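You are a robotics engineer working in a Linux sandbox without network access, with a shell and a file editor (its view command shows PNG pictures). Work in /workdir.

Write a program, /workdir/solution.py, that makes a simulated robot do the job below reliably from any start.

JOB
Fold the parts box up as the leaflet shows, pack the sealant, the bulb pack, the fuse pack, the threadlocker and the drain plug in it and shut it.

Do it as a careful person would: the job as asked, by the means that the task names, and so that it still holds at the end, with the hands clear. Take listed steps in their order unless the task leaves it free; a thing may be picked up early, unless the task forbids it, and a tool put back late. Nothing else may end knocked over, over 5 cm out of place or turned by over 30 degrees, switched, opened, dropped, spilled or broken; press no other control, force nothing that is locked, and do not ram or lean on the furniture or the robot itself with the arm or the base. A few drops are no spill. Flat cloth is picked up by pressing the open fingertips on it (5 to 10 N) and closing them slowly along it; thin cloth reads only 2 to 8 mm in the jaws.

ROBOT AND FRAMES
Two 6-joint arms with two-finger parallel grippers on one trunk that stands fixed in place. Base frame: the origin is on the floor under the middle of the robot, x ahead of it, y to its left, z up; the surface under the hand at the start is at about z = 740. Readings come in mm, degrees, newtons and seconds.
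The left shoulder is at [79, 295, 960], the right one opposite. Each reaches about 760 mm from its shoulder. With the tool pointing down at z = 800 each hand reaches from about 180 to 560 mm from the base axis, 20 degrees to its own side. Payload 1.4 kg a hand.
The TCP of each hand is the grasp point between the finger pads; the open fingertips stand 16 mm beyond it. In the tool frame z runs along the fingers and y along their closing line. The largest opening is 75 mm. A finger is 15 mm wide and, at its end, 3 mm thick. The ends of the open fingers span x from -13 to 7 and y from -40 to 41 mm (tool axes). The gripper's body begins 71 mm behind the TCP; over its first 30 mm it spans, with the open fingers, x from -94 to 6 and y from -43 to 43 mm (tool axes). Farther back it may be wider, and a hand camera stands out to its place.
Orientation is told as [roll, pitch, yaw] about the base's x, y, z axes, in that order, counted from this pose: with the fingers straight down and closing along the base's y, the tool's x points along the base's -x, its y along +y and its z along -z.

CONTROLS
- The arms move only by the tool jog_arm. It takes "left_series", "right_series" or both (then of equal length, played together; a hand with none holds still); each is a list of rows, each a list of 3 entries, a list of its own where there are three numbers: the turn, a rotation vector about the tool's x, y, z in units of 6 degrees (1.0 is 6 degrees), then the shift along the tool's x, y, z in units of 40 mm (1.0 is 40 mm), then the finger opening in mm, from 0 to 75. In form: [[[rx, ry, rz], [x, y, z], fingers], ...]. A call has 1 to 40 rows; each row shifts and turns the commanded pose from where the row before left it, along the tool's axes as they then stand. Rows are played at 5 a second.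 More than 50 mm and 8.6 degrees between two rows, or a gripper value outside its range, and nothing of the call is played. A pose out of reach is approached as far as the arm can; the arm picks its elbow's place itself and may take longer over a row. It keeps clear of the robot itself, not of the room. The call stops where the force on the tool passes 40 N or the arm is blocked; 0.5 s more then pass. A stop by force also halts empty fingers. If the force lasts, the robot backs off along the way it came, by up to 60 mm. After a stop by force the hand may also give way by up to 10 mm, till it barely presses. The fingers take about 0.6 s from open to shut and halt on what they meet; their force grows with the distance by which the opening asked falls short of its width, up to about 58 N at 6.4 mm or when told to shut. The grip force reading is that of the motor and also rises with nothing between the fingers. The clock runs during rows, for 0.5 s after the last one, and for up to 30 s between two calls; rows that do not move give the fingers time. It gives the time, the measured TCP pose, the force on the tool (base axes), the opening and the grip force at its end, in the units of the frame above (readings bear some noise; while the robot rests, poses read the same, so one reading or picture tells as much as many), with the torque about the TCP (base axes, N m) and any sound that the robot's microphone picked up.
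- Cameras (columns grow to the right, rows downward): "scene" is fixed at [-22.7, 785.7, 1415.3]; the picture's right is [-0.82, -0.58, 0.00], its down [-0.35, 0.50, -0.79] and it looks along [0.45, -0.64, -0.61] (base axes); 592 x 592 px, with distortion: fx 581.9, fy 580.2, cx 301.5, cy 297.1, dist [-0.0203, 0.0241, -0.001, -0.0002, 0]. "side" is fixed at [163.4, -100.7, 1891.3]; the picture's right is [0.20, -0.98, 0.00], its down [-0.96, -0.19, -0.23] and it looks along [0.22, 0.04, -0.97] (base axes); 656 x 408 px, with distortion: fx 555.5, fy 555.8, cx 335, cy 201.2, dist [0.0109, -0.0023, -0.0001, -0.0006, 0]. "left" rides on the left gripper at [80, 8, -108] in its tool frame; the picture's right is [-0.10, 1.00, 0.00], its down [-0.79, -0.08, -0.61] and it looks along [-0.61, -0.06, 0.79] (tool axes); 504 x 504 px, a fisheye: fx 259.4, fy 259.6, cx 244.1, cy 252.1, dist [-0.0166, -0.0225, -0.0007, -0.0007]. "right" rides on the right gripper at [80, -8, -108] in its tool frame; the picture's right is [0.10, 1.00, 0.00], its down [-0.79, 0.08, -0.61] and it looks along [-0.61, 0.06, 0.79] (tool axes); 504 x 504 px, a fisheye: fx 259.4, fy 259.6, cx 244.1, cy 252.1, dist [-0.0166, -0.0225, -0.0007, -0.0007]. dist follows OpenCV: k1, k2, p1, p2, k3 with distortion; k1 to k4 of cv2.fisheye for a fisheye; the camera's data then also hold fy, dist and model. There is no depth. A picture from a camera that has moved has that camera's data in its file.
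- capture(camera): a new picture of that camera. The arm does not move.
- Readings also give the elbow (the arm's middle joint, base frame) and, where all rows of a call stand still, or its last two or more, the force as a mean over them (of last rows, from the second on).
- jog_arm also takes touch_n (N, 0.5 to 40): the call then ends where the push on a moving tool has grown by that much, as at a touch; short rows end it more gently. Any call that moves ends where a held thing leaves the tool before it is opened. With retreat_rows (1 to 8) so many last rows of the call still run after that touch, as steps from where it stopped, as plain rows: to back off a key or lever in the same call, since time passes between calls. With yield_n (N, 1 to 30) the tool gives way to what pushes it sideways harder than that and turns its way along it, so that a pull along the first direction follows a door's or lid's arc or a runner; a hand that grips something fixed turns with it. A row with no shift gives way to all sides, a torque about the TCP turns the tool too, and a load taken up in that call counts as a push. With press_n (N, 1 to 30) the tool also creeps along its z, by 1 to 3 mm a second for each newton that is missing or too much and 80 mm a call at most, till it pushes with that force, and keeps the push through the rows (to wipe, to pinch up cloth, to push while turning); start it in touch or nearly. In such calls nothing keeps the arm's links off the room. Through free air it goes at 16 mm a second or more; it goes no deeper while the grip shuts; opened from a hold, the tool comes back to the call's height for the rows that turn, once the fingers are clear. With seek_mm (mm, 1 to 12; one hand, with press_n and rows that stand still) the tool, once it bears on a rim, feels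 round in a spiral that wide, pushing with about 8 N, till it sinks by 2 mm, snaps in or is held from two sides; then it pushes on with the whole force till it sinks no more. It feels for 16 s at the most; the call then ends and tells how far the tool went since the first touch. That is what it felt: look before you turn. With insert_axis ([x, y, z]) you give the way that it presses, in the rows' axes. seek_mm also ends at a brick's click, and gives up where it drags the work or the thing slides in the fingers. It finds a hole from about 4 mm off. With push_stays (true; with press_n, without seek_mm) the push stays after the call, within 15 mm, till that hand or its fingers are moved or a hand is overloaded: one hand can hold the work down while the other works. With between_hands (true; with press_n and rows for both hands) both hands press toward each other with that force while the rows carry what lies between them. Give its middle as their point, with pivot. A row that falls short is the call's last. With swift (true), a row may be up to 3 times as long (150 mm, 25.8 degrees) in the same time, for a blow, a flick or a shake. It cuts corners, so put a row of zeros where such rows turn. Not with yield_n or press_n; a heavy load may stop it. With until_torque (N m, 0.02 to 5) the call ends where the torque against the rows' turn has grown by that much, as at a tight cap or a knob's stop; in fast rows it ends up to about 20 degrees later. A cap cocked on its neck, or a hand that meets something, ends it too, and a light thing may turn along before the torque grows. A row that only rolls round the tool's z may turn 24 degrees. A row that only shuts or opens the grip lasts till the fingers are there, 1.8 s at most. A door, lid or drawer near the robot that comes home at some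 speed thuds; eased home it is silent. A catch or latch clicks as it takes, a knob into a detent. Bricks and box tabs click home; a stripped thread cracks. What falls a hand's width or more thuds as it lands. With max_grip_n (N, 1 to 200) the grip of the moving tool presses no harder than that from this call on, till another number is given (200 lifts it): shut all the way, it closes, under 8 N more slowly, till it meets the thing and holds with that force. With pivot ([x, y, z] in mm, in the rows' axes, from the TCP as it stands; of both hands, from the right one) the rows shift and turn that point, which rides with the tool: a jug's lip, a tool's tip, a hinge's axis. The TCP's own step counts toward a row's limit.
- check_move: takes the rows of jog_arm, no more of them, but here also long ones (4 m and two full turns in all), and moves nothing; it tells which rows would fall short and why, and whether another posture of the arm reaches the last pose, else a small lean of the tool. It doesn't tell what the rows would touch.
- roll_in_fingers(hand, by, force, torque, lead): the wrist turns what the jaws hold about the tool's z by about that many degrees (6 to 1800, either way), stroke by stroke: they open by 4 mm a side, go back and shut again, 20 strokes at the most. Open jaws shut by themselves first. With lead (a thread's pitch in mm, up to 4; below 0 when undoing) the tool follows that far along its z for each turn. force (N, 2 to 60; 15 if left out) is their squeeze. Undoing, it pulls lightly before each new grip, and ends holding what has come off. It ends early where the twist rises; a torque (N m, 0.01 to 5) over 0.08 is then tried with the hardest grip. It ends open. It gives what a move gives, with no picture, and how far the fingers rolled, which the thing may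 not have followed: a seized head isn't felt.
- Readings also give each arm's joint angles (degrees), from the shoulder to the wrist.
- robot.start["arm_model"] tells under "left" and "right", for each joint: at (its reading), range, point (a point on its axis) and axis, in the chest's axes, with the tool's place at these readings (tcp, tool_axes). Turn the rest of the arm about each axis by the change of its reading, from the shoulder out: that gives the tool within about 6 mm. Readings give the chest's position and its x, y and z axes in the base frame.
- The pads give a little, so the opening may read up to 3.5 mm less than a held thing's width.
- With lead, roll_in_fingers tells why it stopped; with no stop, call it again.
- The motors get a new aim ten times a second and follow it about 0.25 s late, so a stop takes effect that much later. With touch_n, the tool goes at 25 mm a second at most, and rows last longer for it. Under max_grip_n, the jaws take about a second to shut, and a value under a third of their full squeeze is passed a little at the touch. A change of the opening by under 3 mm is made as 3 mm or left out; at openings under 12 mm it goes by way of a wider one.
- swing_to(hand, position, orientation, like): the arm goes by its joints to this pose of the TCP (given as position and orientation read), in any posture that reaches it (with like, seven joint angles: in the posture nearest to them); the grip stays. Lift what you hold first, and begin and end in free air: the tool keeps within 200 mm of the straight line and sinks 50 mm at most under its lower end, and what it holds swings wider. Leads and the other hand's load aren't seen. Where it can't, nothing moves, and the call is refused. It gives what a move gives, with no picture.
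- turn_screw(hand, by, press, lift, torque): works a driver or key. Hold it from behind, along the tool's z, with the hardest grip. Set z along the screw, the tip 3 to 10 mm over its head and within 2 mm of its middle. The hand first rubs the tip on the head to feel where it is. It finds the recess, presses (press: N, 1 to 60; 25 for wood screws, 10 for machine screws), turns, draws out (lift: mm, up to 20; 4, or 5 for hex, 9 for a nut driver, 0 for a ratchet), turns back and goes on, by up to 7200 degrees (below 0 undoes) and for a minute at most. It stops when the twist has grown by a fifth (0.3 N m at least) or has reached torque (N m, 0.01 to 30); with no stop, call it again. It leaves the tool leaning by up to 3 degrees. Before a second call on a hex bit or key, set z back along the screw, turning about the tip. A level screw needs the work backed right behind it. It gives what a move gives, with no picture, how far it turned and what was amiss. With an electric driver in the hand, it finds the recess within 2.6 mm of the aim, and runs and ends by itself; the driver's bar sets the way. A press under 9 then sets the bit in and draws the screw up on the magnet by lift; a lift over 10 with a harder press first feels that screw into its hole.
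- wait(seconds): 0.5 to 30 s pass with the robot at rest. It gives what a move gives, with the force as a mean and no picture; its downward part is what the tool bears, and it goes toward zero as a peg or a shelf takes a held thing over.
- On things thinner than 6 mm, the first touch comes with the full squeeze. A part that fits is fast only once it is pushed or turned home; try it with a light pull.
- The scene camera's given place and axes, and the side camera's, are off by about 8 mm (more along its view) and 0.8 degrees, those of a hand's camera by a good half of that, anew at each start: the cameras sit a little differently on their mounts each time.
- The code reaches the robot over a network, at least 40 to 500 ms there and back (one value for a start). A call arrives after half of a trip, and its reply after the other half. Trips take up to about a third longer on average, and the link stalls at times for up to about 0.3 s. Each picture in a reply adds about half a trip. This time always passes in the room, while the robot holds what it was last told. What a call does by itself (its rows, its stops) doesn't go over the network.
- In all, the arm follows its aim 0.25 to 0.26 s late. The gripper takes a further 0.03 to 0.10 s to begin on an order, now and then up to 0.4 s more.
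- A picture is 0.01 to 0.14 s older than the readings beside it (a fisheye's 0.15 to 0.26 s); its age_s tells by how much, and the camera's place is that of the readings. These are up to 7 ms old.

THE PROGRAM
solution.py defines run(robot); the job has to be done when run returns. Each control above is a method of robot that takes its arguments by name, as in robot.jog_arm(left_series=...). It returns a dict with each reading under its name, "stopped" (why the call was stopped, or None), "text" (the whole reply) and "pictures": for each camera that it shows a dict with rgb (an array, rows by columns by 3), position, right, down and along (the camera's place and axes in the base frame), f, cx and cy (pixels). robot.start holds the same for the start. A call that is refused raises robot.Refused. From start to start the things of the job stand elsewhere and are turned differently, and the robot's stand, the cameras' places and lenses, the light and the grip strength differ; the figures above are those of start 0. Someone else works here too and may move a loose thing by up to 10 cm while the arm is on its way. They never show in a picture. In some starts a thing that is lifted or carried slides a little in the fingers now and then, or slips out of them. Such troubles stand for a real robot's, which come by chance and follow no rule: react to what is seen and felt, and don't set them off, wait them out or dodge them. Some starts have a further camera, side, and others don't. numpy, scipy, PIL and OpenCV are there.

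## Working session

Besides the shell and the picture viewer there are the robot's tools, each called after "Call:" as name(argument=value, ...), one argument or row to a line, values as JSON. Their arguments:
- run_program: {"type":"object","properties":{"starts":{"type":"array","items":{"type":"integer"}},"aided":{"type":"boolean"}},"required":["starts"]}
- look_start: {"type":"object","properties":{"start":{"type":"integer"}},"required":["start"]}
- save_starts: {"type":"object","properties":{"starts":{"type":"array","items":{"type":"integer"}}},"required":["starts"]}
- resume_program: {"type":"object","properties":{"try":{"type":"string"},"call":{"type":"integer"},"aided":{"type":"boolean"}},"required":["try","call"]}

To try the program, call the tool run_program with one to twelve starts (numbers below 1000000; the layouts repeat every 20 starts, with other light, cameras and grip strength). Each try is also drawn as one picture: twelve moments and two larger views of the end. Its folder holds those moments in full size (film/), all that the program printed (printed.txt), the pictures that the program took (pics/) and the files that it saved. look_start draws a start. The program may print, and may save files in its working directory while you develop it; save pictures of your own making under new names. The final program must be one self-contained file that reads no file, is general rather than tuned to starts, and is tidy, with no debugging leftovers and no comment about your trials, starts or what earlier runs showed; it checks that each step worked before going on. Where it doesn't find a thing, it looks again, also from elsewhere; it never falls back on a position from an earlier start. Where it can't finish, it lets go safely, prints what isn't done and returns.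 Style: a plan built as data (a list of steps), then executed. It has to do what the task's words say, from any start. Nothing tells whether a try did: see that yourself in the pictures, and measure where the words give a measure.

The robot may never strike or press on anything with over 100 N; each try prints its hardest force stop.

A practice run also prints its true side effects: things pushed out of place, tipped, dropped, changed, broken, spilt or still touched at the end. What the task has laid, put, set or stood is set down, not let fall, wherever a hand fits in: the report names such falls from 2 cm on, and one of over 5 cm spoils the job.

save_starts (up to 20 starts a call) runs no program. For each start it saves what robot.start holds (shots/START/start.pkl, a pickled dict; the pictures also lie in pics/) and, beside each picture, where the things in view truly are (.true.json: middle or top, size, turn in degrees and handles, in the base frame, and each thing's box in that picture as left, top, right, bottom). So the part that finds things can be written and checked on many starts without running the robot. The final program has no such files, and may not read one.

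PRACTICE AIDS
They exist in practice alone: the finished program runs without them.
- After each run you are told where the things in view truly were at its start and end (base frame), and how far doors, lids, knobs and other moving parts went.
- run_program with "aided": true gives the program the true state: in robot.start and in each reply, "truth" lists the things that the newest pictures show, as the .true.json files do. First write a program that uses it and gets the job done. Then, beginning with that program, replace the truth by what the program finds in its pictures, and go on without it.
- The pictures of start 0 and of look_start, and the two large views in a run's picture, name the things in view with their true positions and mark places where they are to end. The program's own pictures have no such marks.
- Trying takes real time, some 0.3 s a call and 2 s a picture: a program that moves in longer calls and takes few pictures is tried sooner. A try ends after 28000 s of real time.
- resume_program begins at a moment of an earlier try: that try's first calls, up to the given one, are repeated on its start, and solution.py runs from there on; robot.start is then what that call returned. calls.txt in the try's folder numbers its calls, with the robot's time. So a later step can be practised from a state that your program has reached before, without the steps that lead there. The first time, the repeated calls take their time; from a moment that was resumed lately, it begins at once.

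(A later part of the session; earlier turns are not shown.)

View /workdir/runs/081_start8/film.png

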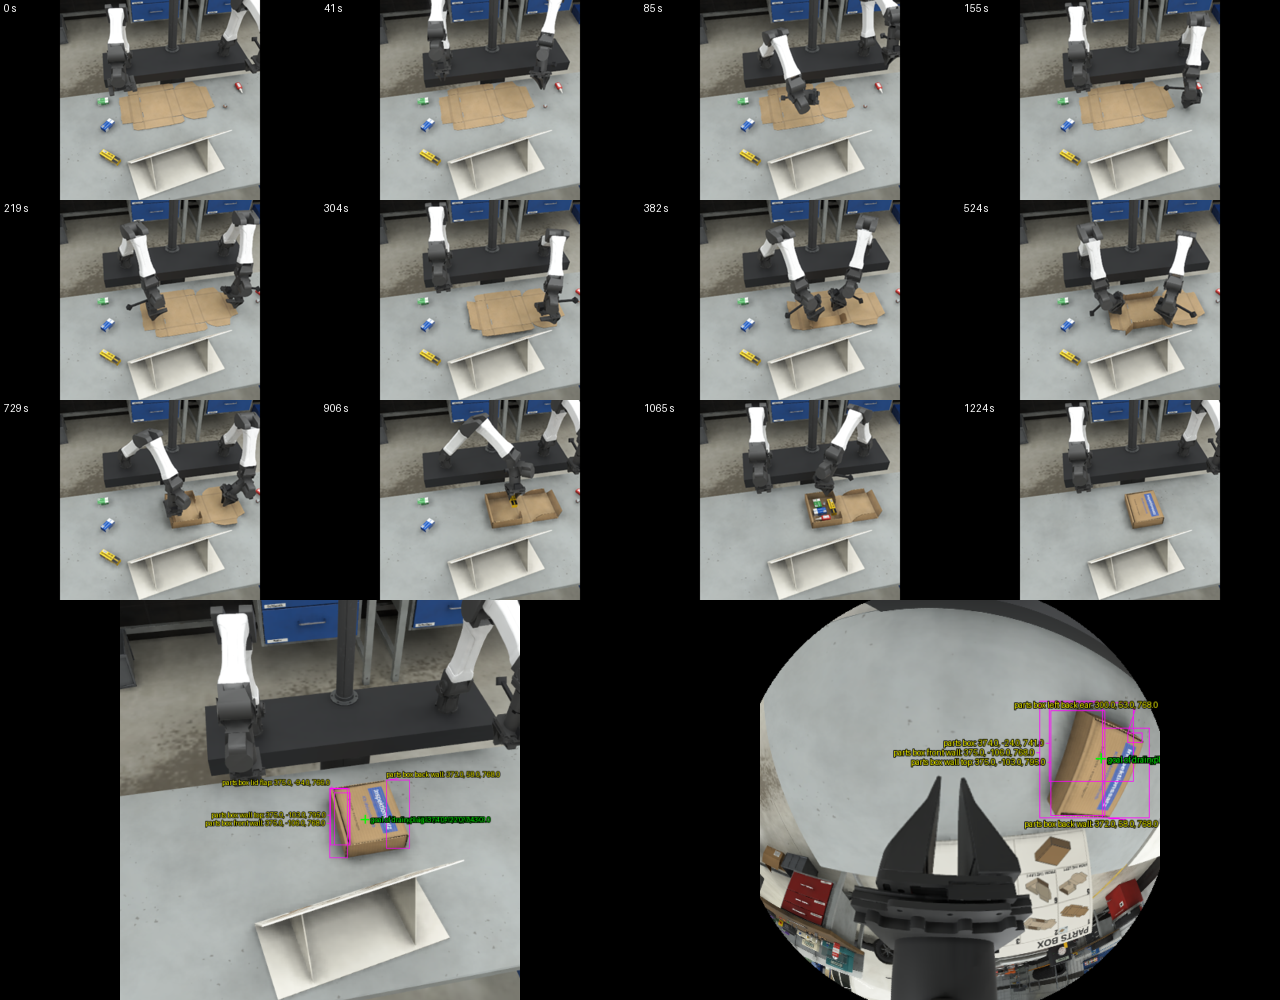

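```bash
cd /workdir/dev && cut -c1-150 ../runs/081_start18/notes.txt | grep -v scores | head -64; python step.py 081_start18 10 0 | cut -c1-170 | head -40
```

```text
[0] @0 t0 look round
  #42 fuse 0.33 MISSED [667, -386, 749]
  stand [699, -78] edge 288.0 station [390, 38] {'seal': [583, -340], 'bulb': [503, -471], 'fuse': [664, -385], 'thre': [649, 363], 'drai': [593, 446]
[1] @62 t156 make room and bring the blank near [433, 38] 4
  #65 seal 0.72 at [578, -344] e[-2, -2] -2
  #81 seal 0.78 at [381, -432] e[-5, -3] -0
[2] @102 t243 lift the inner wall [397, 39] 1
  #132 ok 81/0.94 e [-4, 1] IW26(24)
[3] @132 t300 lift the far side [396, 22] 1
  #139 ok 142/0.98 e [-4, 1]
  #155 ok 115/0.99 FS16(15)
[4] @155 t355 lift the far wing [392, 29] 2
  #165 ok 145/0.84 e [-4, 0]
  #171 ok 132/0.94 FWi21(19)~7
[5] @171 t393 lift the flap [389, 31] 0
  #179 ok 84/0.89 e [-6, -2] flap19(20)~5
[6] @179 t411 fold up the far side [382, 30] 1
  #203 ok 98/0.88 e [-2, 4]
  #217 ok 124/0.91 FS96(95) FFE-38(-39) FBE-39(-41)~3
[7] @217 t499 lift the near wing [397, 39] -1
  #221 ok 138/0.94 e [-4, 2]
  #227 ok 97/0.81 e [-5, 0] NWi22(18)~6
[8] @227 t526 lift the near side [391, 39] 0
  #236 ok 113/0.92 e [-3, 0] NS15(10)~3
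[9] @236 t549 fold up the near side [394, 39] 0
  #256 ok 128/0.97 NS14(12) NFE0(0) NBE0(0)
  #258 ok 208/0.96 NS14(12)~4 NFE0 NBE0(0)
  FAILED
[8] @258 t607 lift the near side [397, 38] 0
  #268 ok 112/0.94 e [-3, 0] NS27(24)~5
[9] @268 t633 fold up the near side [396, 39] -1
  #291 ok 124/0.97 NS96(95) NFE-37(-38) NBE-40(-41)
[10] @291 t686 turn in the far back ear [399, 40] -1
  ! While trying to turn in the far back ear: the right arm does not reach [529. -71. 790.].
  #326 ok 226/0.94 FBE-43
  FAILED
[10] @326 t758 turn in the far back ear [399, 41] 0
  ! While trying to turn in the far back ear: the right arm does not reach [529. -70. 790.].
  #360 ok 226/0.93 FBE-43
  FAILED
[10] @360 t826 turn in the far back ear [397, 41] 0
  ! While trying to turn in the far back ear: the right arm does not reach [529. -70. 790.].
  #373 ok 228/0.94 FBE-43
  FAILED
[10] @373 t856 turn in the far back ear [398, 41] 0
  ! While trying to turn in the far back ear: the right arm does not reach [529. -70. 790.].
  #407 ok 223/0.92 e [1, 3] FBE-43
  FAILED
[10] @407 t925 turn in the far back ear [398, 41] 0
  ! While trying to turn in the far back ear: the right arm does not reach [529. -71. 790.].
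  #441 ok 223/0.92 FBE-43
  FAILED
292 raise_hand:1268 r 8 [-14.4  55.5  67.9] [ 9.8 55.3 67.8] miss [-1, -1, -2] F [0, 1, -2] w 24.2 0.1   
293 slide_to_station:1312 l 7 [  27.9 -105.4   71.9] [ -32.2 -105.4   71.6] miss [-2, -1, 0] F [-5, -1, 0] w 60.1 0.2   
294 slide_to_station:1312 r 7 [-33.  233.5  70.3] [ 27.1 233.5  69.8] miss [-3, -1, -2] F [5, -1, -2] w 60.1 0.1   
295 slide_to_station:1314 l 4 [  29.  -106.2   12.9] [ -31.1 -106.1   12.8] miss [-1, -2, 1] F [-2, 1, 1] w 60.1 0.0   
295 slide_to_station:1314 r 4 [-33.1 234.4  12.8] [ 27.  234.5  12.8] miss [-3, 0, 1] F [0, -1, 2] w 60.1 0.0   
296 slide_to_station:1314 l 4 [  25.4 -107.4    1.8] [ -34.3 -107.4    2.1] miss [-4, -3, -2] F [0, 1, 13] w 59.7 0.1   
296 slide_to_station:1314 r 4 [-36.2 234.9   2.5] [ 23.9 234.9   1.7] miss [-6, 1, -1] F [-4, 0, 13] w 60.1 0.0   
297 slide_to_station:1324 l 14 [  25.1 -105.8    4.6] [ -34.6 -105.2    3.4] miss [6, -3, 0] F [1, -1, 1] w 59.7 0.0   
297 slide_to_station:1324 r 14 [-35.4 234.3   3.2] [ 24.7 234.1   3.5] miss [2, -2, 0] F [2, -1, 1] w 60.1 0.1   
298 slide_to_station:1330 l 5 [  25.8 -110.4   75.5] [ -34.3 -109.8   74.2] miss [0, -3, 0] F [0, 0, -2] w 60.1 0.0   
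298 slide_to_station:1330 r 5 [-37.4 234.4  73.9] [ 22.7 234.2  74.2] miss [-1, 2, 0] F [1, -1, -2] w 60.1 0.1   
299 cap l true [400, 40] -1 est [399.   41.  740.7] {'IW': 24, 'flap': 20, 'NFE': -38, 'FFE': -39, 'NWi': 18, 'FWi': 19}
300 slide_to_station:1312 l 1 [  30.5 -103.1   72.7] [ -29.6 -103.3   72.5] miss [0, 1, 1] F [-4, -1, 0] w 60.1 0.0   
301 slide_to_station:1312 r 1 [-31.5 236.1  72. ] [ 28.6 236.3  72.1] miss [-1, 2, 1] F [-6, 2, 0] w 60.1 0.2   
302 slide_to_station:1314 l 4 [  27.3 -105.5   10.2] [ -32.8 -105.6   10.3] miss [-3, -1, -1] F [-4, 0, 3] w 60.1 0.0   
302 slide_to_station:1314 r 4 [-32.9 235.4  11.1] [ 27.2 235.5  11.2] miss [-3, 1, 0] F [-1, 0, 1] w 60.1 0.0   
303 slide_to_station:1314 l 4 [  25.5 -106.5    1.7] [ -34.6 -106.5    2.3] miss [-5, -2, -2] F [0, 0, 14] w 60.1 0.0   
303 slide_to_station:1314 r 4 [-35.6 236.4   2.7] [ 24.5 236.6   2.2] miss [-6, 2, -1] F [1, 0, 14] w 60.1 0.1   
304 slide_to_station:1324 l 14 [  25.1 -105.1    4.7] [ -34.6 -104.3    3.5] miss [5, -4, 1] F [2, -1, 1] w 59.7 0.1   
304 slide_to_station:1324 r 14 [-35.8 236.6   3.6] [ 24.3 236.1   3.9] miss [0, -1, 0] F [-1, 1, 0] w 60.1 0.0   
305 slide_to_station:1330 l 5 [  25.  -110.2   76.4] [ -35.1 -109.4   74.8] miss [-1, -3, 0] F [0, 0, -3] w 60.1 0.1   
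305 slide_to_station:1330 r 5 [-37.6 234.4  75. ] [ 22.5 233.6  75.4] miss [-2, -1, 0] F [0, 1, -2] w 60.1 0.1   
306 cap l true [400, 40] -1 est [399.1  41.  741.1] {'IW': 24, 'flap': 20, 'NFE': -38, 'NWi': 18, 'FFE': -39, 'FWi': 19}
307 slide_to_station:1312 l 1 [  28.1 -103.5   72.5] [ -32.  -103.5   72.3] miss [-2, 1, 1] F [-5, -1, 1] w 60.1 0.1   
308 slide_to_station:1312 r 1 [-33.5 235.6  72.6] [ 26.6 235.4  72.5] miss [-3, 1, 1] F [-5, 3, 0] w 60.1 0.0   
309 slide_to_station:1314 l 4 [  27.4 -106.4   10.7] [ -32.7 -106.2   10.8] miss [-3, -2, -1] F [-1, 1, 2] w 60.1 0.1   
309 slide_to_station:1314 r 4 [-32.1 234.   11.6] [ 28.  233.9  11.6] miss [-2, 0, 0] F [0, 0, 2] w 60.1 0.0   
310 slide_to_station:1314 l 4 [  25.9 -106.7    1.7] [ -33.8 -106.7    2.2] miss [-4, -2, -2] F [-2, 0, 14] w 59.7 0.2   
310 slide_to_station:1314 r 4 [-35.2 235.    2.7] [ 24.9 234.7   2.1] miss [-5, 1, -1] F [2, 0, 12] w 60.1 0.1   
311 slide_to_station:1324 l 14 [  24.4 -104.4    4.5] [ -35.3 -103.7    3.5] miss [5, -3, 0] F [1, -1, 1] w 59.7 0.1   
311 slide_to_station:1324 r 14 [-35.4 236.4   3.4] [ 24.7 235.8   3.8] miss [1, -1, 0] F [-1, -1, 1] w 60.1 0.1   
312 slide_to_station:1330 l 5 [  26.9 -110.1   74.2] [ -33.2 -109.5   73.1] miss [1, -3, -1] F [-1, 0, -1] w 60.1 0.0   
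312 slide_to_station:1330 r 5 [-38.4 234.5  74.5] [ 21.6 233.6  75.1] miss [-3, 1, 0] F [-1, 0, -2] w 60.1 0.1   
313 cap l true [399, 39] -1 est [398.3  40.7 740.5] {'IW': 24, 'flap': 20, 'NFE': -38, 'FFE': -39, 'NWi': 18, 'FWi': 19}
314 go_to:1122 r 22 [-67.4 365.2 200.4] [-67.3 379.2 200.4] miss [-2, 1, 0] F [0, 0, -2] w 14.0 0.0   
315 approach:1234 l 11 [  -6.1 -121.1   77.7] [ -29.9 -121.    77.7] miss [-3, -1, -2] F [3, 0, 0] w 23.8 0.0   
316 cap l true [399, 39] -1 est [399.   42.1 739.1] {'IW': 24, 'NFE': -38, 'FFE': -39, 'NS': 95, 'FS': 95, 'flap': 20}
317 press_card:1350 l 4 [  -5.4 -121.1   14.3] [ -29.2 -121.1   14.3] miss [-2, -1, -2] F [0, 1, 1] w 23.8 0.0   
318 press_card:1351 l 7 [  -9.7 -124.1    2.5] [ -33.5 -124.     2.8] miss [-7, -4, -4] F [0, 1, 22] w 23.8 0.0   
319 approach:1234 r 29 [117.3 121.5  94.4] [139.9 102.   97. ] miss [2, 0, 3] F [-2, 1, 1] w 30.0 0.1   
```

```bash
cd /workdir/dev && grep -h "stand \[" ../runs/0[67-8]*/notes.txt | awk '{print $2,$3,$5}' | sort -k3 -n | awk '{printf "%s%s%s ",$1,$2,$3}' | fold -w 200 | tail -5; python - <<'E'
from ed import *
sub('p6','''USUAL_X = 374                                           # where the box lies unless the stand or the table's edge forbid it
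''','''HANDY = (359, 389)                                      # the span of x in which the hands reach all of the box
''')
sub('p6','''        self.stations = self.choose_stations()
        self.station = self.stations["far"]
''','''        self.spans = self.choose_spans()
        self.span = self.spans["far"]
''')
cut('p6','    def choose_stations','    def pressing','''    def lying_at(self, x):
        return (MIRROR if self.box.mirrored else np.eye(4)) @ frame(None, (x, -38, TABLE))

    def choose_spans(self):
        """Where the box may lie: off the stand to work on its far side, off the chest to work on its near side,
        and far enough on the table to press behind its near creases."""
        outline = np.c_[RIM_POINT, np.zeros(len(RIM_POINT))]
        far = next((x for x in range(HANDY[1], 338, -2) if self.bench.gap_to_fixtures(carried(outline, self.lying_at(x))) > 9), 338)
        spans = {name: (min(HANDY[0], most - 16), most) for name, most in (("far", far), ("near", min(HANDY[1], far + 28)))}
        least = np.clip(self.bench.table_edge + 96, spans["near"][0], 400)
        return spans | {"borne": (least, max(spans["near"][1], least + 16))}

    def station_in(self, span):
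        return self.lying_at(np.clip(np.mean(HANDY), span[0] + 8, span[1] - 8))

    @property
    def station(self):
        return self.station_in(self.span)

    def astray(self):
        """How far the floor's rim or the lid's lies off its place at the station; sideways it counts half."""
        return (abs(apply(self.box.pose, SPINE) - apply(self.station, SPINE)) * (1, 0.5, 0)).max()

    def in_span(self):
        return self.astray() < 20 and all(self.span[0] < x < self.span[1] for x in apply(self.box.pose, SPINE)[:, 0])

''')
sub('p6','SPOTS = {','SPINE = [(0, -80, 0), (0, 200, 0)]\nSPOTS = {')
cut('p6','    def slide_to_station','    def lead_to_station','''    def slide_to_station(self, press=13):
        """Both hands press on the card and slide it over the table; what the soft arms fall short is made up for."""
        def heels():
            return np.array([apply(arm.pose, HEEL) * (1, 1, 0) for arm in spots])

        spots = {arm: self.spot_to_slide(role) for role, arm in self.arms.items()}
        for arm, spot in spots.items():
            self.bench.travel(arm, self.pressing(arm, spot, 70, opening=60))
        for heights, step in (([(10, 0)], 20), ([(2, 0), (2, press)], 4)):
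            self.hands.move({arm: [self.pressing(arm, spot, *height, None) for height in heights]
                             for arm, spot in spots.items()}, step=step)
        before, wanted = heels(), self.station @ inverse(self.box.pose)
        shift, yaw = (self.station - self.box.pose)[:3, 3], heading(wanted)
        moves = [shifted(about(self.box.pose[:3, 3], Z, yaw * share), shift * share)
                 for share in np.linspace(0, 1, int(max(norm(shift) / 7, abs(yaw) / 1.5)) + 2)]
        pushes = {arm: press * (0.35 * unit(path) - Z) for arm, path in zip(spots, apply(wanted, before) - before)}
        self.hands.move({arm: [Way(move @ arm.aim, None, pushes[arm], HEEL) for move in moves] for arm in spots}, step=20, still=1)
        for _ in range(3):
            shorts = apply(wanted, before) - heels()
            if abs(shorts).max() > 2.5:
                self.hands.move({arm: [Way(shifted(arm.aim, np.clip(short, -15, 15)), None, pushes[arm], HEEL)]
                                 for arm, short in zip(spots, shorts)}, step=5, still=1)
        after = heels()
        yaw = math.degrees(math.asin(np.cross(unit(before[1] - before[0]), unit(after[1] - after[0]))[2]))
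        self.box.pose = shifted(about(before[0], Z, yaw) @ self.box.pose, after[0] - before[0])
        rests = {arm: shifted(arm.aim, heel - apply(arm.aim, HEEL) * (1, 1, 0)) for arm, heel in zip(spots, after)}
        self.hands.move({arm: [Way(rest, None, -press * Z, HEEL), Way(rest), Way(shifted(rest, 70 * Z))]
                         for arm, rest in rests.items()}, step=20)
        self.bench.measure(self.front)

''')
sub('p8','self.folder.stations["near"])','self.folder.station_in(self.folder.spans["near"]))')
sub('p8','self.folder.station = self.folder.stations.get(step.station, self.folder.station)','self.folder.span = self.folder.spans.get(step.span, self.folder.span)')
sub('p8','step.station and not self.folder.at_station()','step.span and not self.folder.in_span()')
sub('p8','least station needs','least span needs')
sub('p8','`station` names where','`span` names where')
sub('p8','{name: 14}, "near" if "near" in name','{name: 14}, "borne" if "near" in name')
E
grep -n "station" ../src/p8_plan.py dry2.py dry5.py | cut -c1-170; sed -n 1,60p dry2.py | cut -c1-200
```

```text
[516,-6]0.0 [516,-6]0.0 [516,-9]0.0 [519,-51]0.0 [519,-51]0.0 [525,156]0.0 [525,156]0.0 [525,156]0.0 [558,9]0.0 [558,9]0.0 [558,9]0.0 [573,-87]0.0 [573,-87]0.0 [573,-87]0.0 [573,-87]0.0 [597,-159]0.0 
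[597,-159]0.0 [585,-123]189.0 [585,-123]189.0 [585,-126]189.0 [594,-120]189.0 [594,-120]189.0 [597,126]189.0 [597,126]189.0 [597,126]189.0 [630,9]189.0 [657,-21]189.0 [642,75]192.0 [624,120]240.0 [636
,147]240.0 [636,147]240.0 [636,147]240.0 [705,-27]240.0 [705,-27]240.0 [705,-27]240.0 [708,-36]240.0 [717,-186]240.0 [717,-186]240.0 [699,-75]288.0 [699,-78]288.0 [699,-78]288.0 [699,-78]288.0 ../src/p8_plan.py:91:        self.packer = Packer(self.bench, self.folder.station_in(self.folder.spans["near"]))
../src/p8_plan.py:94:        """Brings the box to its station."""
../src/p8_plan.py:99:                self.folder.lead_to_station() if self.bench.box.locked else self.folder.slide_to_station()
dry2.py:24:                if i==1: print('==',st,'station',r1(b.box.pose[:2,3]))
dry5.py:1:"""dry5.py [steps]: joint margin / chest deficiency per step and station x"""
from dj import *
from gr1 import layout
STANDS={17:(516,-9,-2),9:(558,9,13),1:(573,-84,0),3:(585,-123,5),14:(588,126,-1),0:(600,120,14),16:(600,33,-16),5:(636,150,10),4:(657,0,0),18:(699,0,0),2:(708,0,0),10:(717,0,0)}
EDGE={18:288,2:240,5:240,10:240}
NOM={'wall top':20,'far side':(20,93),'near side':(20,93),'far wing':(20,98),'near wing':(20,98),'flap':(18,67)}
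def dry(st,stop=None):
    I=layout(st);r=Fake(st);tap=Tap(r);tap.clock=0;tap.n=0;job=Job(tap);b=job.bench
    def survey():
        t=I['parts box'];P=frame(rz(t['yaw']),[*t['centre'][:2],740])
        if abs(t['yaw'])>90: P=P@np.diag([-1.,1,1,1])
        for a in b.arms.values(): b.go_to(a,*LOOKOUT)
        b.box=Box(P);x,y,w=STANDS.get(st,(720,0,0));b.fixtures=stand_blocks(frame(rz(w),(x,y,740)));b.table_edge=EDGE.get(st,189)
        b.things.update({n:frame(rz(I[n]['yaw']),[*I[n]['centre'][:2],740])@frame(None,KINDS[n].grip*X) for n in KINDS if n in I});checked(b)
    b.survey=survey;b.measure=lambda *a:None;Packer.look_for=lambda *a:None;Packer.holds=lambda *a:True;Packer.check_packed=lambda *a:None
    oc=Packer.carry;od=Packer.draw_nearer
    def carry(s,name,c,goal): print('  carry',name[:4],c.arm.name[0],c.pitch,c.roll,r1(s.things[name][:2,3]),'->',r1(goal[:2,3]));return oc(s,name,c,goal)
    def draw(s,name): a=r1(s.things[name][:2,3]);od(s,name);print('  draw',name[:4],a,r1(s.things[name][:2,3]))
    Packer.carry=carry;Packer.draw_nearer=draw;t=time.time()
    for i,step in enumerate(PLAN[:stop]):
        try:
            if isinstance(step,Chore):
                if step.how and step.how[0] not in b.things: continue
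                getattr(job,step.action)(*step.how)
                if i==1: print('==',st,'station',r1(b.box.pose[:2,3]))
                continue
            if step.action is Folder.lift_lid or 1: job.fold(step)
        except Trouble as e: print('  TROUBLE',i,step.title,e,[(f.name,f.lineno) for f in traceback.extract_tb(e.__traceback__)][2:5]);job.recover()
        if isinstance(step,Chore): continue
        A=b.box.angles;n=step.how.get('name')
        if step.action is Folder.break_crease: A[n]=20
        elif step.action is Folder.fold_over:
            A[n]={'flap':67}.get(n,95)
            if 'side' in n: A[n[:-4]+'front ear']=A[n[:-4]+'back ear']=-40
        elif step.action is Folder.fold_ear: A[f"{step.how['side']} {step.how['end']} ear"]=87
        else: A.update({'raise_front':{'front wall':49,'inner wall':24},'break_wall_top':{'front wall':54,'inner wall':31},'roll_front':LOCKED,'lift_lid':{'back wall':15},'raise_back':{'back wall':41,
    job.finish();Packer.carry=oc;Packer.draw_nearer=od;print('  robot',round(r.t),'cpu',round(time.time()-t))
if __name__=='__main__':
    for st in sys.argv[1:]: dry(int(st))
```

```bash
cd /workdir/dev && timeout 550 python dry2.py 18 17 2>&1 | tail -30 | cut -c1-200; cd ..; dev/use.sh dev ",stop=2"
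```

```text
  carry seal r 18 0 [353, -336] -> [350, -385]
  carry drai l 18 0 [369, 314] -> [365, 415]
  carry thre l 18 0 [520, 308] -> [515, 430]
  carry bulb r 18 0 [533, -303] -> [530, -385]
== 17 station [335, -38]
  CHEST break_crease 1414 2
  tight right break_crease 1414 {'stand': (1, '')}
  tight right fold_over 1450 {'stand': (7, '')}
  tight right break_crease 1414 {'plate': (3, '')}
  tight right break_wall_top 1535 {'box': (5, '')}
  tight right break_wall_top 1536 {'box': (5, '')}
  tight right roll_front 1560 {'box': (1, '')}
  tight right roll_front 1560 {'box': (-1, '')}
  tight right roll_front 1560 {'box': (-4, '')}
  tight right roll_front 1560 {'box': (-1, '')}
  tight right roll_front 1560 {'box': (3, '')}
  tight right roll_front 1560 {'box': (2, '')}
  tight right roll_front 1561 {'box': (-2, '')}
  tight right hook_tabs 1573 {'box': (3, '')}
  tight right hook_tabs 1574 {'box': (-3, '')}
  tight right hook_tabs 1576 {'box': (6, '')}
  tight right hook_tabs 1578 {'box': (-4, '')}
  tight right hook_tabs 1579 {'box': (4, '')}
  carry seal r 18 0 [350, -385] -> [350, 16]
  carry bulb r 18 0 [530, -385] -> [369, -59]
  carry fuse r 12 0 [357, -486] -> [314, -58]
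  carry thre l 18 0 [515, 430] -> [418, -33]
  carry drai l 18 0 [365, 415] -> [317, -19]
  tight left shut_lid 1649 {'box': (-11, '')}
  robot 1088 cpu 30
3 solution.py
```

Call:
run_program(
  starts=[18,7,2],
  aided=true,
)

```text
start 18: the program ran to its end; ended at 254 s after 107 calls; force stops 0; side effects: none; picture: runs/082_start18/film.png
truly, at the start (base frame, mm): parts box middle [433.0, 39.0, 741.0], turned -176.0 degrees; sealant middle [579.0, -342.0, 751.0], turned 100.0 degrees; parts box inside top [433.0, 37.0, 743.0], turned -176.0 degrees; bulb pack middle [504.0, -471.0, 751.0], turned 134.0 degrees; fuse pack middle [667.0, -386.0, 749.0], turned 82.0 degrees; threadlocker middle [654.0, 346.0, 750.0], turned -84.0 degrees; drain plug middle [594.0, 447.0, 751.0], turned -119.0 degrees; parts box inner wall middle [422.0, 206.0, 741.0], turned to -0.0 degrees (shut 90.0, open 0.0); parts box lid flap middle [452.0, -271.0, 741.0], turned to 0.0 degrees (shut 90.0, open 0.0); parts box wall top middle [424.0, 176.0, 741.0], turned to -0.0 degrees (shut 90.0, open 0.0); parts box right lid wing middle [329.0, -183.0, 741.0], turned to 0.0 degrees (shut 90.0, open 0.0); parts box front wall middle [426.0, 147.0, 741.0], turned to -0.0 degrees (shut 90.0, open 0.0); parts box right front ear middle [298.0, 138.0, 741.0], turned to -0.0 degrees (shut 90.0, open 0.0); parts box lid middle [446.0, -172.0, 741.0], turned to 0.0 degrees (shut 90.0, open 0.0)
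truly, at the end (base frame, mm): parts box middle [383.0, 37.0, 742.0], turned -180.0 degrees; sealant middle [390.0, -430.0, 751.0], turned -1.0 degrees; parts box inside top [383.0, 35.0, 743.0], turned -180.0 degrees; bulb pack middle [504.0, -471.0, 751.0], turned 134.0 degrees; fuse pack middle [667.0, -386.0, 749.0], turned 82.0 degrees; threadlocker middle [654.0, 346.0, 750.0], turned -84.0 degrees; drain plug middle [594.0, 447.0, 751.0], turned -119.0 degrees; parts box lid flap middle [385.0, -273.0, 742.0], turned to -0.0 degrees (shut 90.0, open 0.0); parts box inner wall middle [381.0, 205.0, 742.0], turned to 0.1 degrees (shut 90.0, open 0.0); parts box wall top middle [381.0, 175.0, 742.0], turned to -0.1 degrees (shut 90.0, open 0.0); parts box right lid wing middle [267.0, -178.0, 742.0], turned to 0.0 degrees (shut 90.0, open 0.0); parts box lid middle [384.0, -174.0, 742.0], turned to 0.0 degrees (shut 90.0, open 0.0); parts box front wall middle [382.0, 145.0, 742.0], turned to -0.0 degrees (shut 90.0, open 0.0); parts box right front ear middle [254.0, 144.0, 742.0], turned to 0.0 degrees (shut 90.0, open 0.0); parts box left lid wing middle [502.0, -176.0, 742.0], turned to 0.0 degrees (shut 90.0, open 0.0); parts box left front ear middle [510.0, 146.0, 742.0], turned to 0.0 degrees (shut 90.0, open 0.0)
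truly, parts that move: parts box inner wall turns from 90 (shut) to 0 (open) degrees: -0 at the start, -0 to 0.1 on the way, 0.1 at the end; parts box lid flap turns from 90 (shut) to 0 (open) degrees: 0 at the start, 0 to 0 on the way, -0 at the end; parts box wall top turns from 90 (shut) to 0 (open) degrees: -0 at the start, -0.1 to -0 on the way, -0.1 at the end; parts box right lid wing turns from 90 (shut) to 0 (open) degrees: 0 at the start, 0 to 0 on the way, 0 at the end; parts box front wall turns from 90 (shut) to 0 (open) degrees: -0 at the start, -0 to -0 on the way, -0 at the end; parts box right front ear turns from 90 (shut) to 0 (open) degrees: -0 at the start, -0 to -0 on the way, 0 at the end; parts box lid turns from 90 (shut) to 0 (open) degrees: 0 at the start, 0 to 0 on the way, 0 at the end; parts box right side turns from 90 (shut) to 0 (open) degrees: 0 at the start, 0 to 0 on the way, 0 at the end
fails [] left [] t 254

start 7: the program ran to its end; ended at 282 s after 115 calls; force stops 0; side effects: none; picture: runs/082_start7/film.png
truly, at the start (base frame, mm): parts box middle [304.0, 31.0, 741.0], turned 30.0 degrees; sealant middle [280.0, -279.0, 751.0], turned 176.0 degrees; parts box inside top [303.0, 32.0, 743.0], turned 30.0 degrees; bulb pack middle [453.0, -206.0, 751.0], turned 13.0 degrees; fuse pack middle [643.0, -234.0, 749.0], turned 91.0 degrees; threadlocker middle [225.0, 573.0, 750.0], turned -4.0 degrees; drain plug middle [395.0, 497.0, 751.0], turned 39.0 degrees; parts box right back ear middle [360.0, 189.0, 741.0], turned to 0.0 degrees (shut 90.0, open 0.0); parts box right lid wing middle [297.0, 276.0, 741.0], turned to 0.0 degrees (shut 90.0, open 0.0); parts box back wall middle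 [250.0, 124.0, 741.0], turned to -0.0 degrees (shut 90.0, open 0.0); parts box lid middle [197.0, 213.0, 741.0], turned to -0.0 degrees (shut 90.0, open 0.0); parts box right side middle [415.0, 96.0, 741.0], turned to 0.0 degrees (shut 90.0, open 0.0); parts box lid flap middle [148.0, 298.0, 741.0], turned to 0.0 degrees (shut 90.0, open 0.0); leaflet middle [614.0, 165.0, 873.0], turned -84.0 degrees; parts box left back ear middle [139.0, 59.0, 741.0], turned to 0.0 degrees (shut 90.0, open 0.0); parts box left lid wing middle [94.0, 157.0, 741.0], turned to 0.0 degrees (shut 90.0, open 0.0)
truly, at the end (base frame, mm): parts box middle [354.0, -37.0, 742.0], turned 1.0 degrees; sealant middle [323.0, -382.0, 751.0], turned 179.0 degrees; parts box inside top [354.0, -36.0, 743.0], turned 1.0 degrees; bulb pack middle [456.0, -383.0, 751.0], turned 0.0 degrees; fuse pack middle [643.0, -234.0, 749.0], turned 91.0 degrees; threadlocker middle [225.0, 573.0, 750.0], turned -4.0 degrees; drain plug middle [395.0, 497.0, 751.0], turned 39.0 degrees; parts box lid flap middle [350.0, 272.0, 742.0], turned to -0.0 degrees (shut 90.0, open 0.0); parts box inner wall middle [356.0, -205.0, 742.0], turned to 0.1 degrees (shut 90.0, open 0.0); parts box wall top middle [356.0, -176.0, 742.0], turned to -0.1 degrees (shut 90.0, open 0.0); parts box lid middle [352.0, 174.0, 742.0], turned to 0.0 degrees (shut 90.0, open 0.0); parts box front wall middle [355.0, -146.0, 742.0], turned to -0.0 degrees (shut 90.0, open 0.0); parts box left lid wing middle [234.0, 176.0, 742.0], turned to 0.0 degrees (shut 90.0, open 0.0); parts box right lid wing middle [469.0, 179.0, 742.0], turned to 0.1 degrees (shut 90.0, open 0.0); parts box left front ear middle [227.0, -146.0, 742.0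], turned to 0.0 degrees (shut 90.0, open 0.0); parts box right front ear middle [483.0, -143.0, 742.0], turned to 0.0 degrees (shut 90.0, open 0.0)
truly, parts that move: parts box right back ear turns from 90 (shut) to 0 (open) degrees: 0 at the start, 0 to 0 on the way, 0 at the end; parts box right lid wing turns from 90 (shut) to 0 (open) degrees: 0 at the start, 0 to 0.1 on the way, 0.1 at the end; parts box back wall turns from 90 (shut) to 0 (open) degrees: -0 at the start, -0 to -0 on the way, -0 at the end; parts box lid turns from 90 (shut) to 0 (open) degrees: -0 at the start, -0 to -0 on the way, 0 at the end; parts box right side turns from 90 (shut) to 0 (open) degrees: 0 at the start, 0 to 0 on the way, 0 at the end; parts box lid flap turns from 90 (shut) to 0 (open) degrees: 0 at the start, 0 to 0 on the way, -0 at the end; parts box left back ear turns from 90 (shut) to 0 (open) degrees: 0 at the start, 0 to 0 on the way, 0 at the end; parts box left lid wing turns from 90 (shut) to 0 (open) degrees: 0 at the start, 0 to 0 on the way, 0 at the end
fails [] left [] t 282

start 2: the program ran to its end; ended at 234 s after 101 calls; force stops 0; side effects: none; picture: runs/082_start2/film.png
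truly, at the start (base frame, mm): parts box middle [470.0, -123.0, 741.0], turned 19.0 degrees; sealant middle [541.0, -396.0, 751.0], turned 0.0 degrees; parts box inside top [469.0, -122.0, 743.0], turned 19.0 degrees; bulb pack middle [395.0, -419.0, 751.0], turned 130.0 degrees; fuse pack middle [648.0, -480.0, 749.0], turned -171.0 degrees; threadlocker middle [433.0, 400.0, 750.0], turned 143.0 degrees; drain plug middle [523.0, 240.0, 751.0], turned -11.0 degrees; parts box lid flap middle [371.0, 170.0, 741.0], turned to 0.0 degrees (shut 90.0, open 0.0); parts box left front ear middle [383.0, -266.0, 741.0], turned to -0.0 degrees (shut 90.0, open 0.0); parts box lid middle [402.0, 77.0, 741.0], turned to 0.0 degrees (shut 90.0, open 0.0); parts box right lid wing middle [513.0, 118.0, 741.0], turned to 0.0 degrees (shut 90.0, open 0.0); parts box left lid wing middle [290.0, 43.0, 741.0], turned to 0.0 degrees (shut 90.0, open 0.0); parts box inner wall middle [523.0, -282.0, 741.0], turned to -0.0 degrees (shut 90.0, open 0.0)
truly, at the end (base frame, mm): parts box middle [377.0, -43.0, 742.0], turned 0.0 degrees; sealant middle [541.0, -396.0, 751.0], turned 0.0 degrees; parts box inside top [377.0, -41.0, 743.0], turned 0.0 degrees; bulb pack middle [395.0, -419.0, 751.0], turned 130.0 degrees; fuse pack middle [648.0, -480.0, 749.0], turned -171.0 degrees; threadlocker middle [413.0, 430.0, 750.0], turned -180.0 degrees; drain plug middle [530.0, 414.0, 751.0], turned -13.0 degrees; parts box lid flap middle [375.0, 267.0, 742.0], turned to -0.0 degrees (shut 90.0, open 0.0); parts box inner wall middle [378.0, -210.0, 742.0], turned to 0.1 degrees (shut 90.0, open 0.0); parts box wall top middle [378.0, -181.0, 742.0], turned to -0.1 degrees (shut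 90.0, open 0.0); parts box lid middle [376.0, 168.0, 742.0], turned to 0.0 degrees (shut 90.0, open 0.0); parts box left lid wing middle [258.0, 171.0, 742.0], turned to 0.0 degrees (shut 90.0, open 0.0); parts box front wall middle [378.0, -151.0, 742.0], turned to -0.0 degrees (shut 90.0, open 0.0); parts box left front ear middle [250.0, -151.0, 742.0], turned to 0.0 degrees (shut 90.0, open 0.0); parts box right lid wing middle [493.0, 173.0, 742.0], turned to 0.0 degrees (shut 90.0, open 0.0); parts box right front ear middle [506.0, -150.0, 742.0], turned to 0.0 degrees (shut 90.0, open 0.0)
truly, parts that move: parts box lid flap turns from 90 (shut) to 0 (open) degrees: 0 at the start, 0 to 0 on the way, -0 at the end; parts box left front ear turns from 90 (shut) to 0 (open) degrees: -0 at the start, -0 to -0 on the way, 0 at the end; parts box lid turns from 90 (shut) to 0 (open) degrees: 0 at the start, 0 to 0 on the way, 0 at the end; parts box right lid wing turns from 90 (shut) to 0 (open) degrees: 0 at the start, 0 to 0 on the way, 0 at the end; parts box left lid wing turns from 90 (shut) to 0 (open) degrees: 0 at the start, 0 to 0 on the way, 0 at the end; parts box inner wall turns from 90 (shut) to 0 (open) degrees: -0 at the start, -0 to 0.1 on the way, 0.1 at the end; parts box left side turns from 90 (shut) to 0 (open) degrees: 0 at the start, 0 to 0 on the way, 0 at the end; parts box wall top turns from 90 (shut) to 0 (open) degrees: -0 at the start, -0.1 to -0 on the way, -0.1 at the end
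fails [] left [] t 234
```

```bash
cd /workdir/dev && for s in 18 7 2; do echo == $s; python step.py 082_start$s 1 | grep -A1 -E "slide_to_station:13(3[0-9]|4[0-9])" | grep -v "^--" | cut -c1-125 | tail -22; done
```

```text
== 18
86 slide_to_station:1334 l 13 [ -24.7 -161.2    0.8] [ -84.3 -164.4    1.6] miss [-6, 0, -2] F [7, 1, 12] w 59.7 0.0   
86 slide_to_station:1334 r 13 [-109.1  296.8    1.9] [-49.5 300.9   1.5] miss [-1, 1, -2] F [8, 1, 11] w 59.7 0.1   
87 slide_to_station:1338 l 2 [ -22.3 -161.6    0.9] [ -82.3 -164.9    2.3] miss [-7, 0, -2] F [-1, 1, 15] w 60.1 0.1   
87 slide_to_station:1338 r 2 [-110.8  296.4    1.7] [-51.3 300.5   1.6] miss [0, 2, -2] F [6, 1, 11] w 59.7 0.1   
88 slide_to_station:1344 l 9 [  25.4 -163.5   73.4] [ -34.7 -163.6   73.4] miss [-1, -4, 0] F [0, -1, -3] w 60.1 0.2   
88 slide_to_station:1344 r 9 [-32.8 304.6  73.5] [ 27.7 304.8  73.5] miss [1, 2, 0] F [0, 0, -2] w 60.5 0.0   
89 cap l true [385, 37] 1 est [382.1  37.3 741.6] {}
94 slide_to_station:1334 l 6 [  18.2 -162.4    0.6] [ -41.5 -162.6    1.5] miss [-5, -3, -3] F [7, 1, 12] w 59.7 0.0   
94 slide_to_station:1334 r 6 [-43.6 302.    1.8] [ 16.1 302.8   1.6] miss [-2, 1, -2] F [7, 1, 11] w 59.7 0.1   
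95 slide_to_station:1344 l 9 [  25.4 -163.4   72.2] [ -34.7 -163.6   72.1] miss [-1, -2, -1] F [0, 0, -3] w 60.1 0.1   
95 slide_to_station:1344 r 9 [-35.4 306.3  72.3] [ 25.1 306.8  72.3] miss [-1, 3, -1] F [0, -1, -2] w 60.5 0.1   
96 cap l true [383, 37] 1 est [379.2  38.1 741.2] {}
101 slide_to_station:1334 l 5 [  20.8 -162.5    0.3] [ -39.3 -162.5    1.4] miss [-6, -3, -3] F [7, -1, 12] w 60.1 0.0   
101 slide_to_station:1334 r 5 [-40.3 303.2   1.6] [ 19.4 303.5   1.5] miss [-2, 1, -2] F [6, 1, 12] w 59.7 0.0   
102 slide_to_station:1344 l 9 [  25.3 -164.    72.3] [ -34.8 -164.4   72.5] miss [-1, -2, -1] F [-1, 0, -4] w 60.1 0.1   
102 slide_to_station:1344 r 9 [-34.6 305.9  72.8] [ 25.9 306.2  72.9] miss [-1, 2, -1] F [0, 2, -3] w 60.5 0.0   
103 cap l true [383, 37] 0 est [379.   38.6 741.1] {}
== 7
96 slide_to_station:1334 l 11 [ 66.9 284.5   3.2] [  8.4 292.2   8.1] miss [-21, 13, 2] F [-10, 5, 18] w 59.2 0.0   
96 slide_to_station:1334 r 11 [ -45.7 -174.1    1.8] [  13.9 -184.6    1.3] miss [-2, 1, -2] F [4, 4, 11] w 60.5 0.2   
97 slide_to_station:1338 l 5 [ 69.5 283.    3.2] [ 11.6 290.6  10.4] miss [-33, 18, 3] F [-10, 6, 20] w 58.9 0.0   
97 slide_to_station:1338 r 5 [ -47.  -174.6    2. ] [  12.2 -185.4    1.6] miss [-1, 0, -2] F [5, 4, 12] w 60.1 0.0   
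98 slide_to_station:1338 l 5 [ 72.7 281.6   2.8] [ 15.  288.6  12.5] miss [-44, 21, 4] F [-10, 6, 20] w 58.9 0.0   
98 slide_to_station:1338 r 5 [ -47.1 -174.7    2.1] [  12.  -185.7    1.8] miss [-1, -1, -2] F [5, 2, 12] w 60.1 0.0   
99 slide_to_station:1338 l 4 [ 75.3 280.8   2.8] [ 18.2 287.4  14.2] miss [-52, 24, 5] F [-11, 5, 22] w 58.6 0.1   
99 slide_to_station:1338 r 4 [ -47.8 -174.6    1.9] [  11.3 -185.7    1.5] miss [-1, -2, -2] F [6, 3, 11] w 60.1 0.0   
100 slide_to_station:1344 l 9 [ 24.5 312.   73.5] [-35.3 313.2  73.6] miss [0, 3, 0] F [2, 0, -2] w 59.8 0.0   
100 slide_to_station:1344 r 9 [ -34.8 -157.    73.8] [  25.7 -158.    73.5] miss [-1, 1, 0] F [0, 0, -2] w 60.5 0.1   
101 cap r true [351, -35] 2 est [348.2 -33.7 739.8] {}
106 slide_to_station:1334 l 6 [ 39.6 299.4   3.5] [-19.6 301.6   5.3] miss [-8, 3, 1] F [-9, 1, 16] w 59.2 0.1   
106 slide_to_station:1334 r 6 [ -37.1 -163.     2.1] [  23.3 -165.7    1.5] miss [-4, -1, -2] F [3, 5, 12] w 60.5 0.1   
107 slide_to_station:1338 l 2 [ 39.8 299.3   3.4] [-19.3 301.5   5.7] miss [-12, 4, 1] F [-9, 3, 17] w 59.2 0.0   
107 slide_to_station:1338 r 2 [ -37.1 -162.1    2.5] [  23.3 -164.9    1.9] miss [-4, -3, -1] F [4, 1, 11] w 60.5 0.0   
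108 slide_to_station:1338 l 2 [ 40.1 299.4   3.2] [-19.  301.7   6.3] miss [-15, 4, 1] F [-9, 3, 16] w 59.2 0.0   
108 slide_to_station:1338 r 2 [ -37.2 -161.7    2.3] [  23.3 -164.5    1.6] miss [-4, -4, -2] F [0, 0, 13] w 60.5 0.1   
109 slide_to_station:1338 l 2 [ 40.2 299.4   3.1] [-18.8 301.6   6.8] miss [-18, 5, 1] F [-10, 3, 17] w 59.2 0.1   
109 slide_to_station:1338 r 2 [ -37.  -161.8    1.7] [  23.5 -164.6    1.1] miss [-4, -5, -2] F [0, 0, 15] w 60.5 0.0   
110 slide_to_station:1344 l 9 [ 24.  308.7  74.1] [-35.8 308.6  74.2] miss [-1, 2, 1] F [0, 0, -3] w 59.8 0.1   
110 slide_to_station:1344 r 9 [ -34.2 -158.5   72.9] [  26.3 -158.6   73.1] miss [0, -1, -1] F [-1, 0, -2] w 60.5 0.0   
111 cap r true [354, -37] 1 est [352.8 -37.7 739.8] {}
== 2
84 slide_to_station:1334 l 22 [ 54.4 387.9   2. ] [ -2.2 406.7   2.7] miss [-6, -1, -1] F [-3, -4, 8] w 59.6 0.0   
84 slide_to_station:1334 r 22 [-148.9  -31.9    1.3] [-92.3 -50.7   0.7] miss [-6, -2, -3] F [5, -4, 10] w 59.6 0.1   
85 slide_to_station:1338 l 3 [ 56.1 391.2   1.7] [ -0.4 410.2   2.3] miss [-5, -2, -2] F [-2, -6, 8] w 59.6 0.0   
85 slide_to_station:1338 r 3 [-149.4  -27.5    1.3] [-92.6 -47.4  -0.1] miss [-9, -5, -3] F [-3, -5, 14] w 60.2 0.8   
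86 slide_to_station:1338 l 2 [ 56.  391.7   1.9] [ -0.4 410.3   2.2] miss [-5, -3, -2] F [1, -6, 9] w 59.4 0.0   
86 slide_to_station:1338 r 2 [-149.1  -27.1    1.8] [-92.7 -47.1  -0.3] miss [-13, -7, -3] F [-3, -5, 15] w 59.9 1.0   
87 slide_to_station:1338 l 2 [ 55.9 391.7   1.8] [ -0.5 410.3   2.2] miss [-4, -4, -2] F [-1, -5, 10] w 59.4 0.1   
87 slide_to_station:1338 r 2 [-148.7  -26.3    2.2] [-92.4 -46.7  -0.2] miss [-16, -9, -3] F [-2, -5, 15] w 59.9 0.5   
88 slide_to_station:1344 l 8 [ 22.4 303.6  73.6] [-37.2 303.   73.6] miss [-2, -3, 0] F [0, 0, -2] w 59.6 0.1   
88 slide_to_station:1344 r 8 [ -33.2 -160.5   72.6] [  26.7 -159.8   72.8] miss [1, -4, -1] F [-1, 1, -3] w 59.9 0.0   
89 cap r true [385, -53] 2 est [384.4 -54.5 743.1] {}
94 slide_to_station:1334 l 6 [ 29.4 316.6   1.5] [-30.1 319.    2.2] miss [-3, -1, -2] F [-3, -4, 11] w 59.6 0.1   
94 slide_to_station:1334 r 6 [ -49.6 -143.6    1.3] [  10.2 -145.8    0.8] miss [-3, -3, -3] F [5, -2, 10] w 59.9 0.2   
95 slide_to_station:1338 l 2 [ 30.  318.1   1.6] [-29.5 320.7   2.3] miss [-2, -1, -2] F [0, -6, 12] w 59.6 0.1   
95 slide_to_station:1338 r 2 [ -51.3 -141.2    1.5] [   8.6 -143.6    1. ] miss [-4, -3, -2] F [5, -3, 10] w 59.9 0.1   
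96 slide_to_station:1344 l 8 [ 26.8 301.7  72.2] [-32.8 301.6  72.1] miss [1, -2, -1] F [-1, 1, -2] w 59.6 0.1   
96 slide_to_station:1344 r 8 [ -33.2 -163.    73.6] [  26.7 -162.7   73.9] miss [1, -4, 0] F [0, 1, -2] w 59.9 0.0   
97 cap r true [377, -43] 0 est [377.1 -44.8 743. ] {}
```

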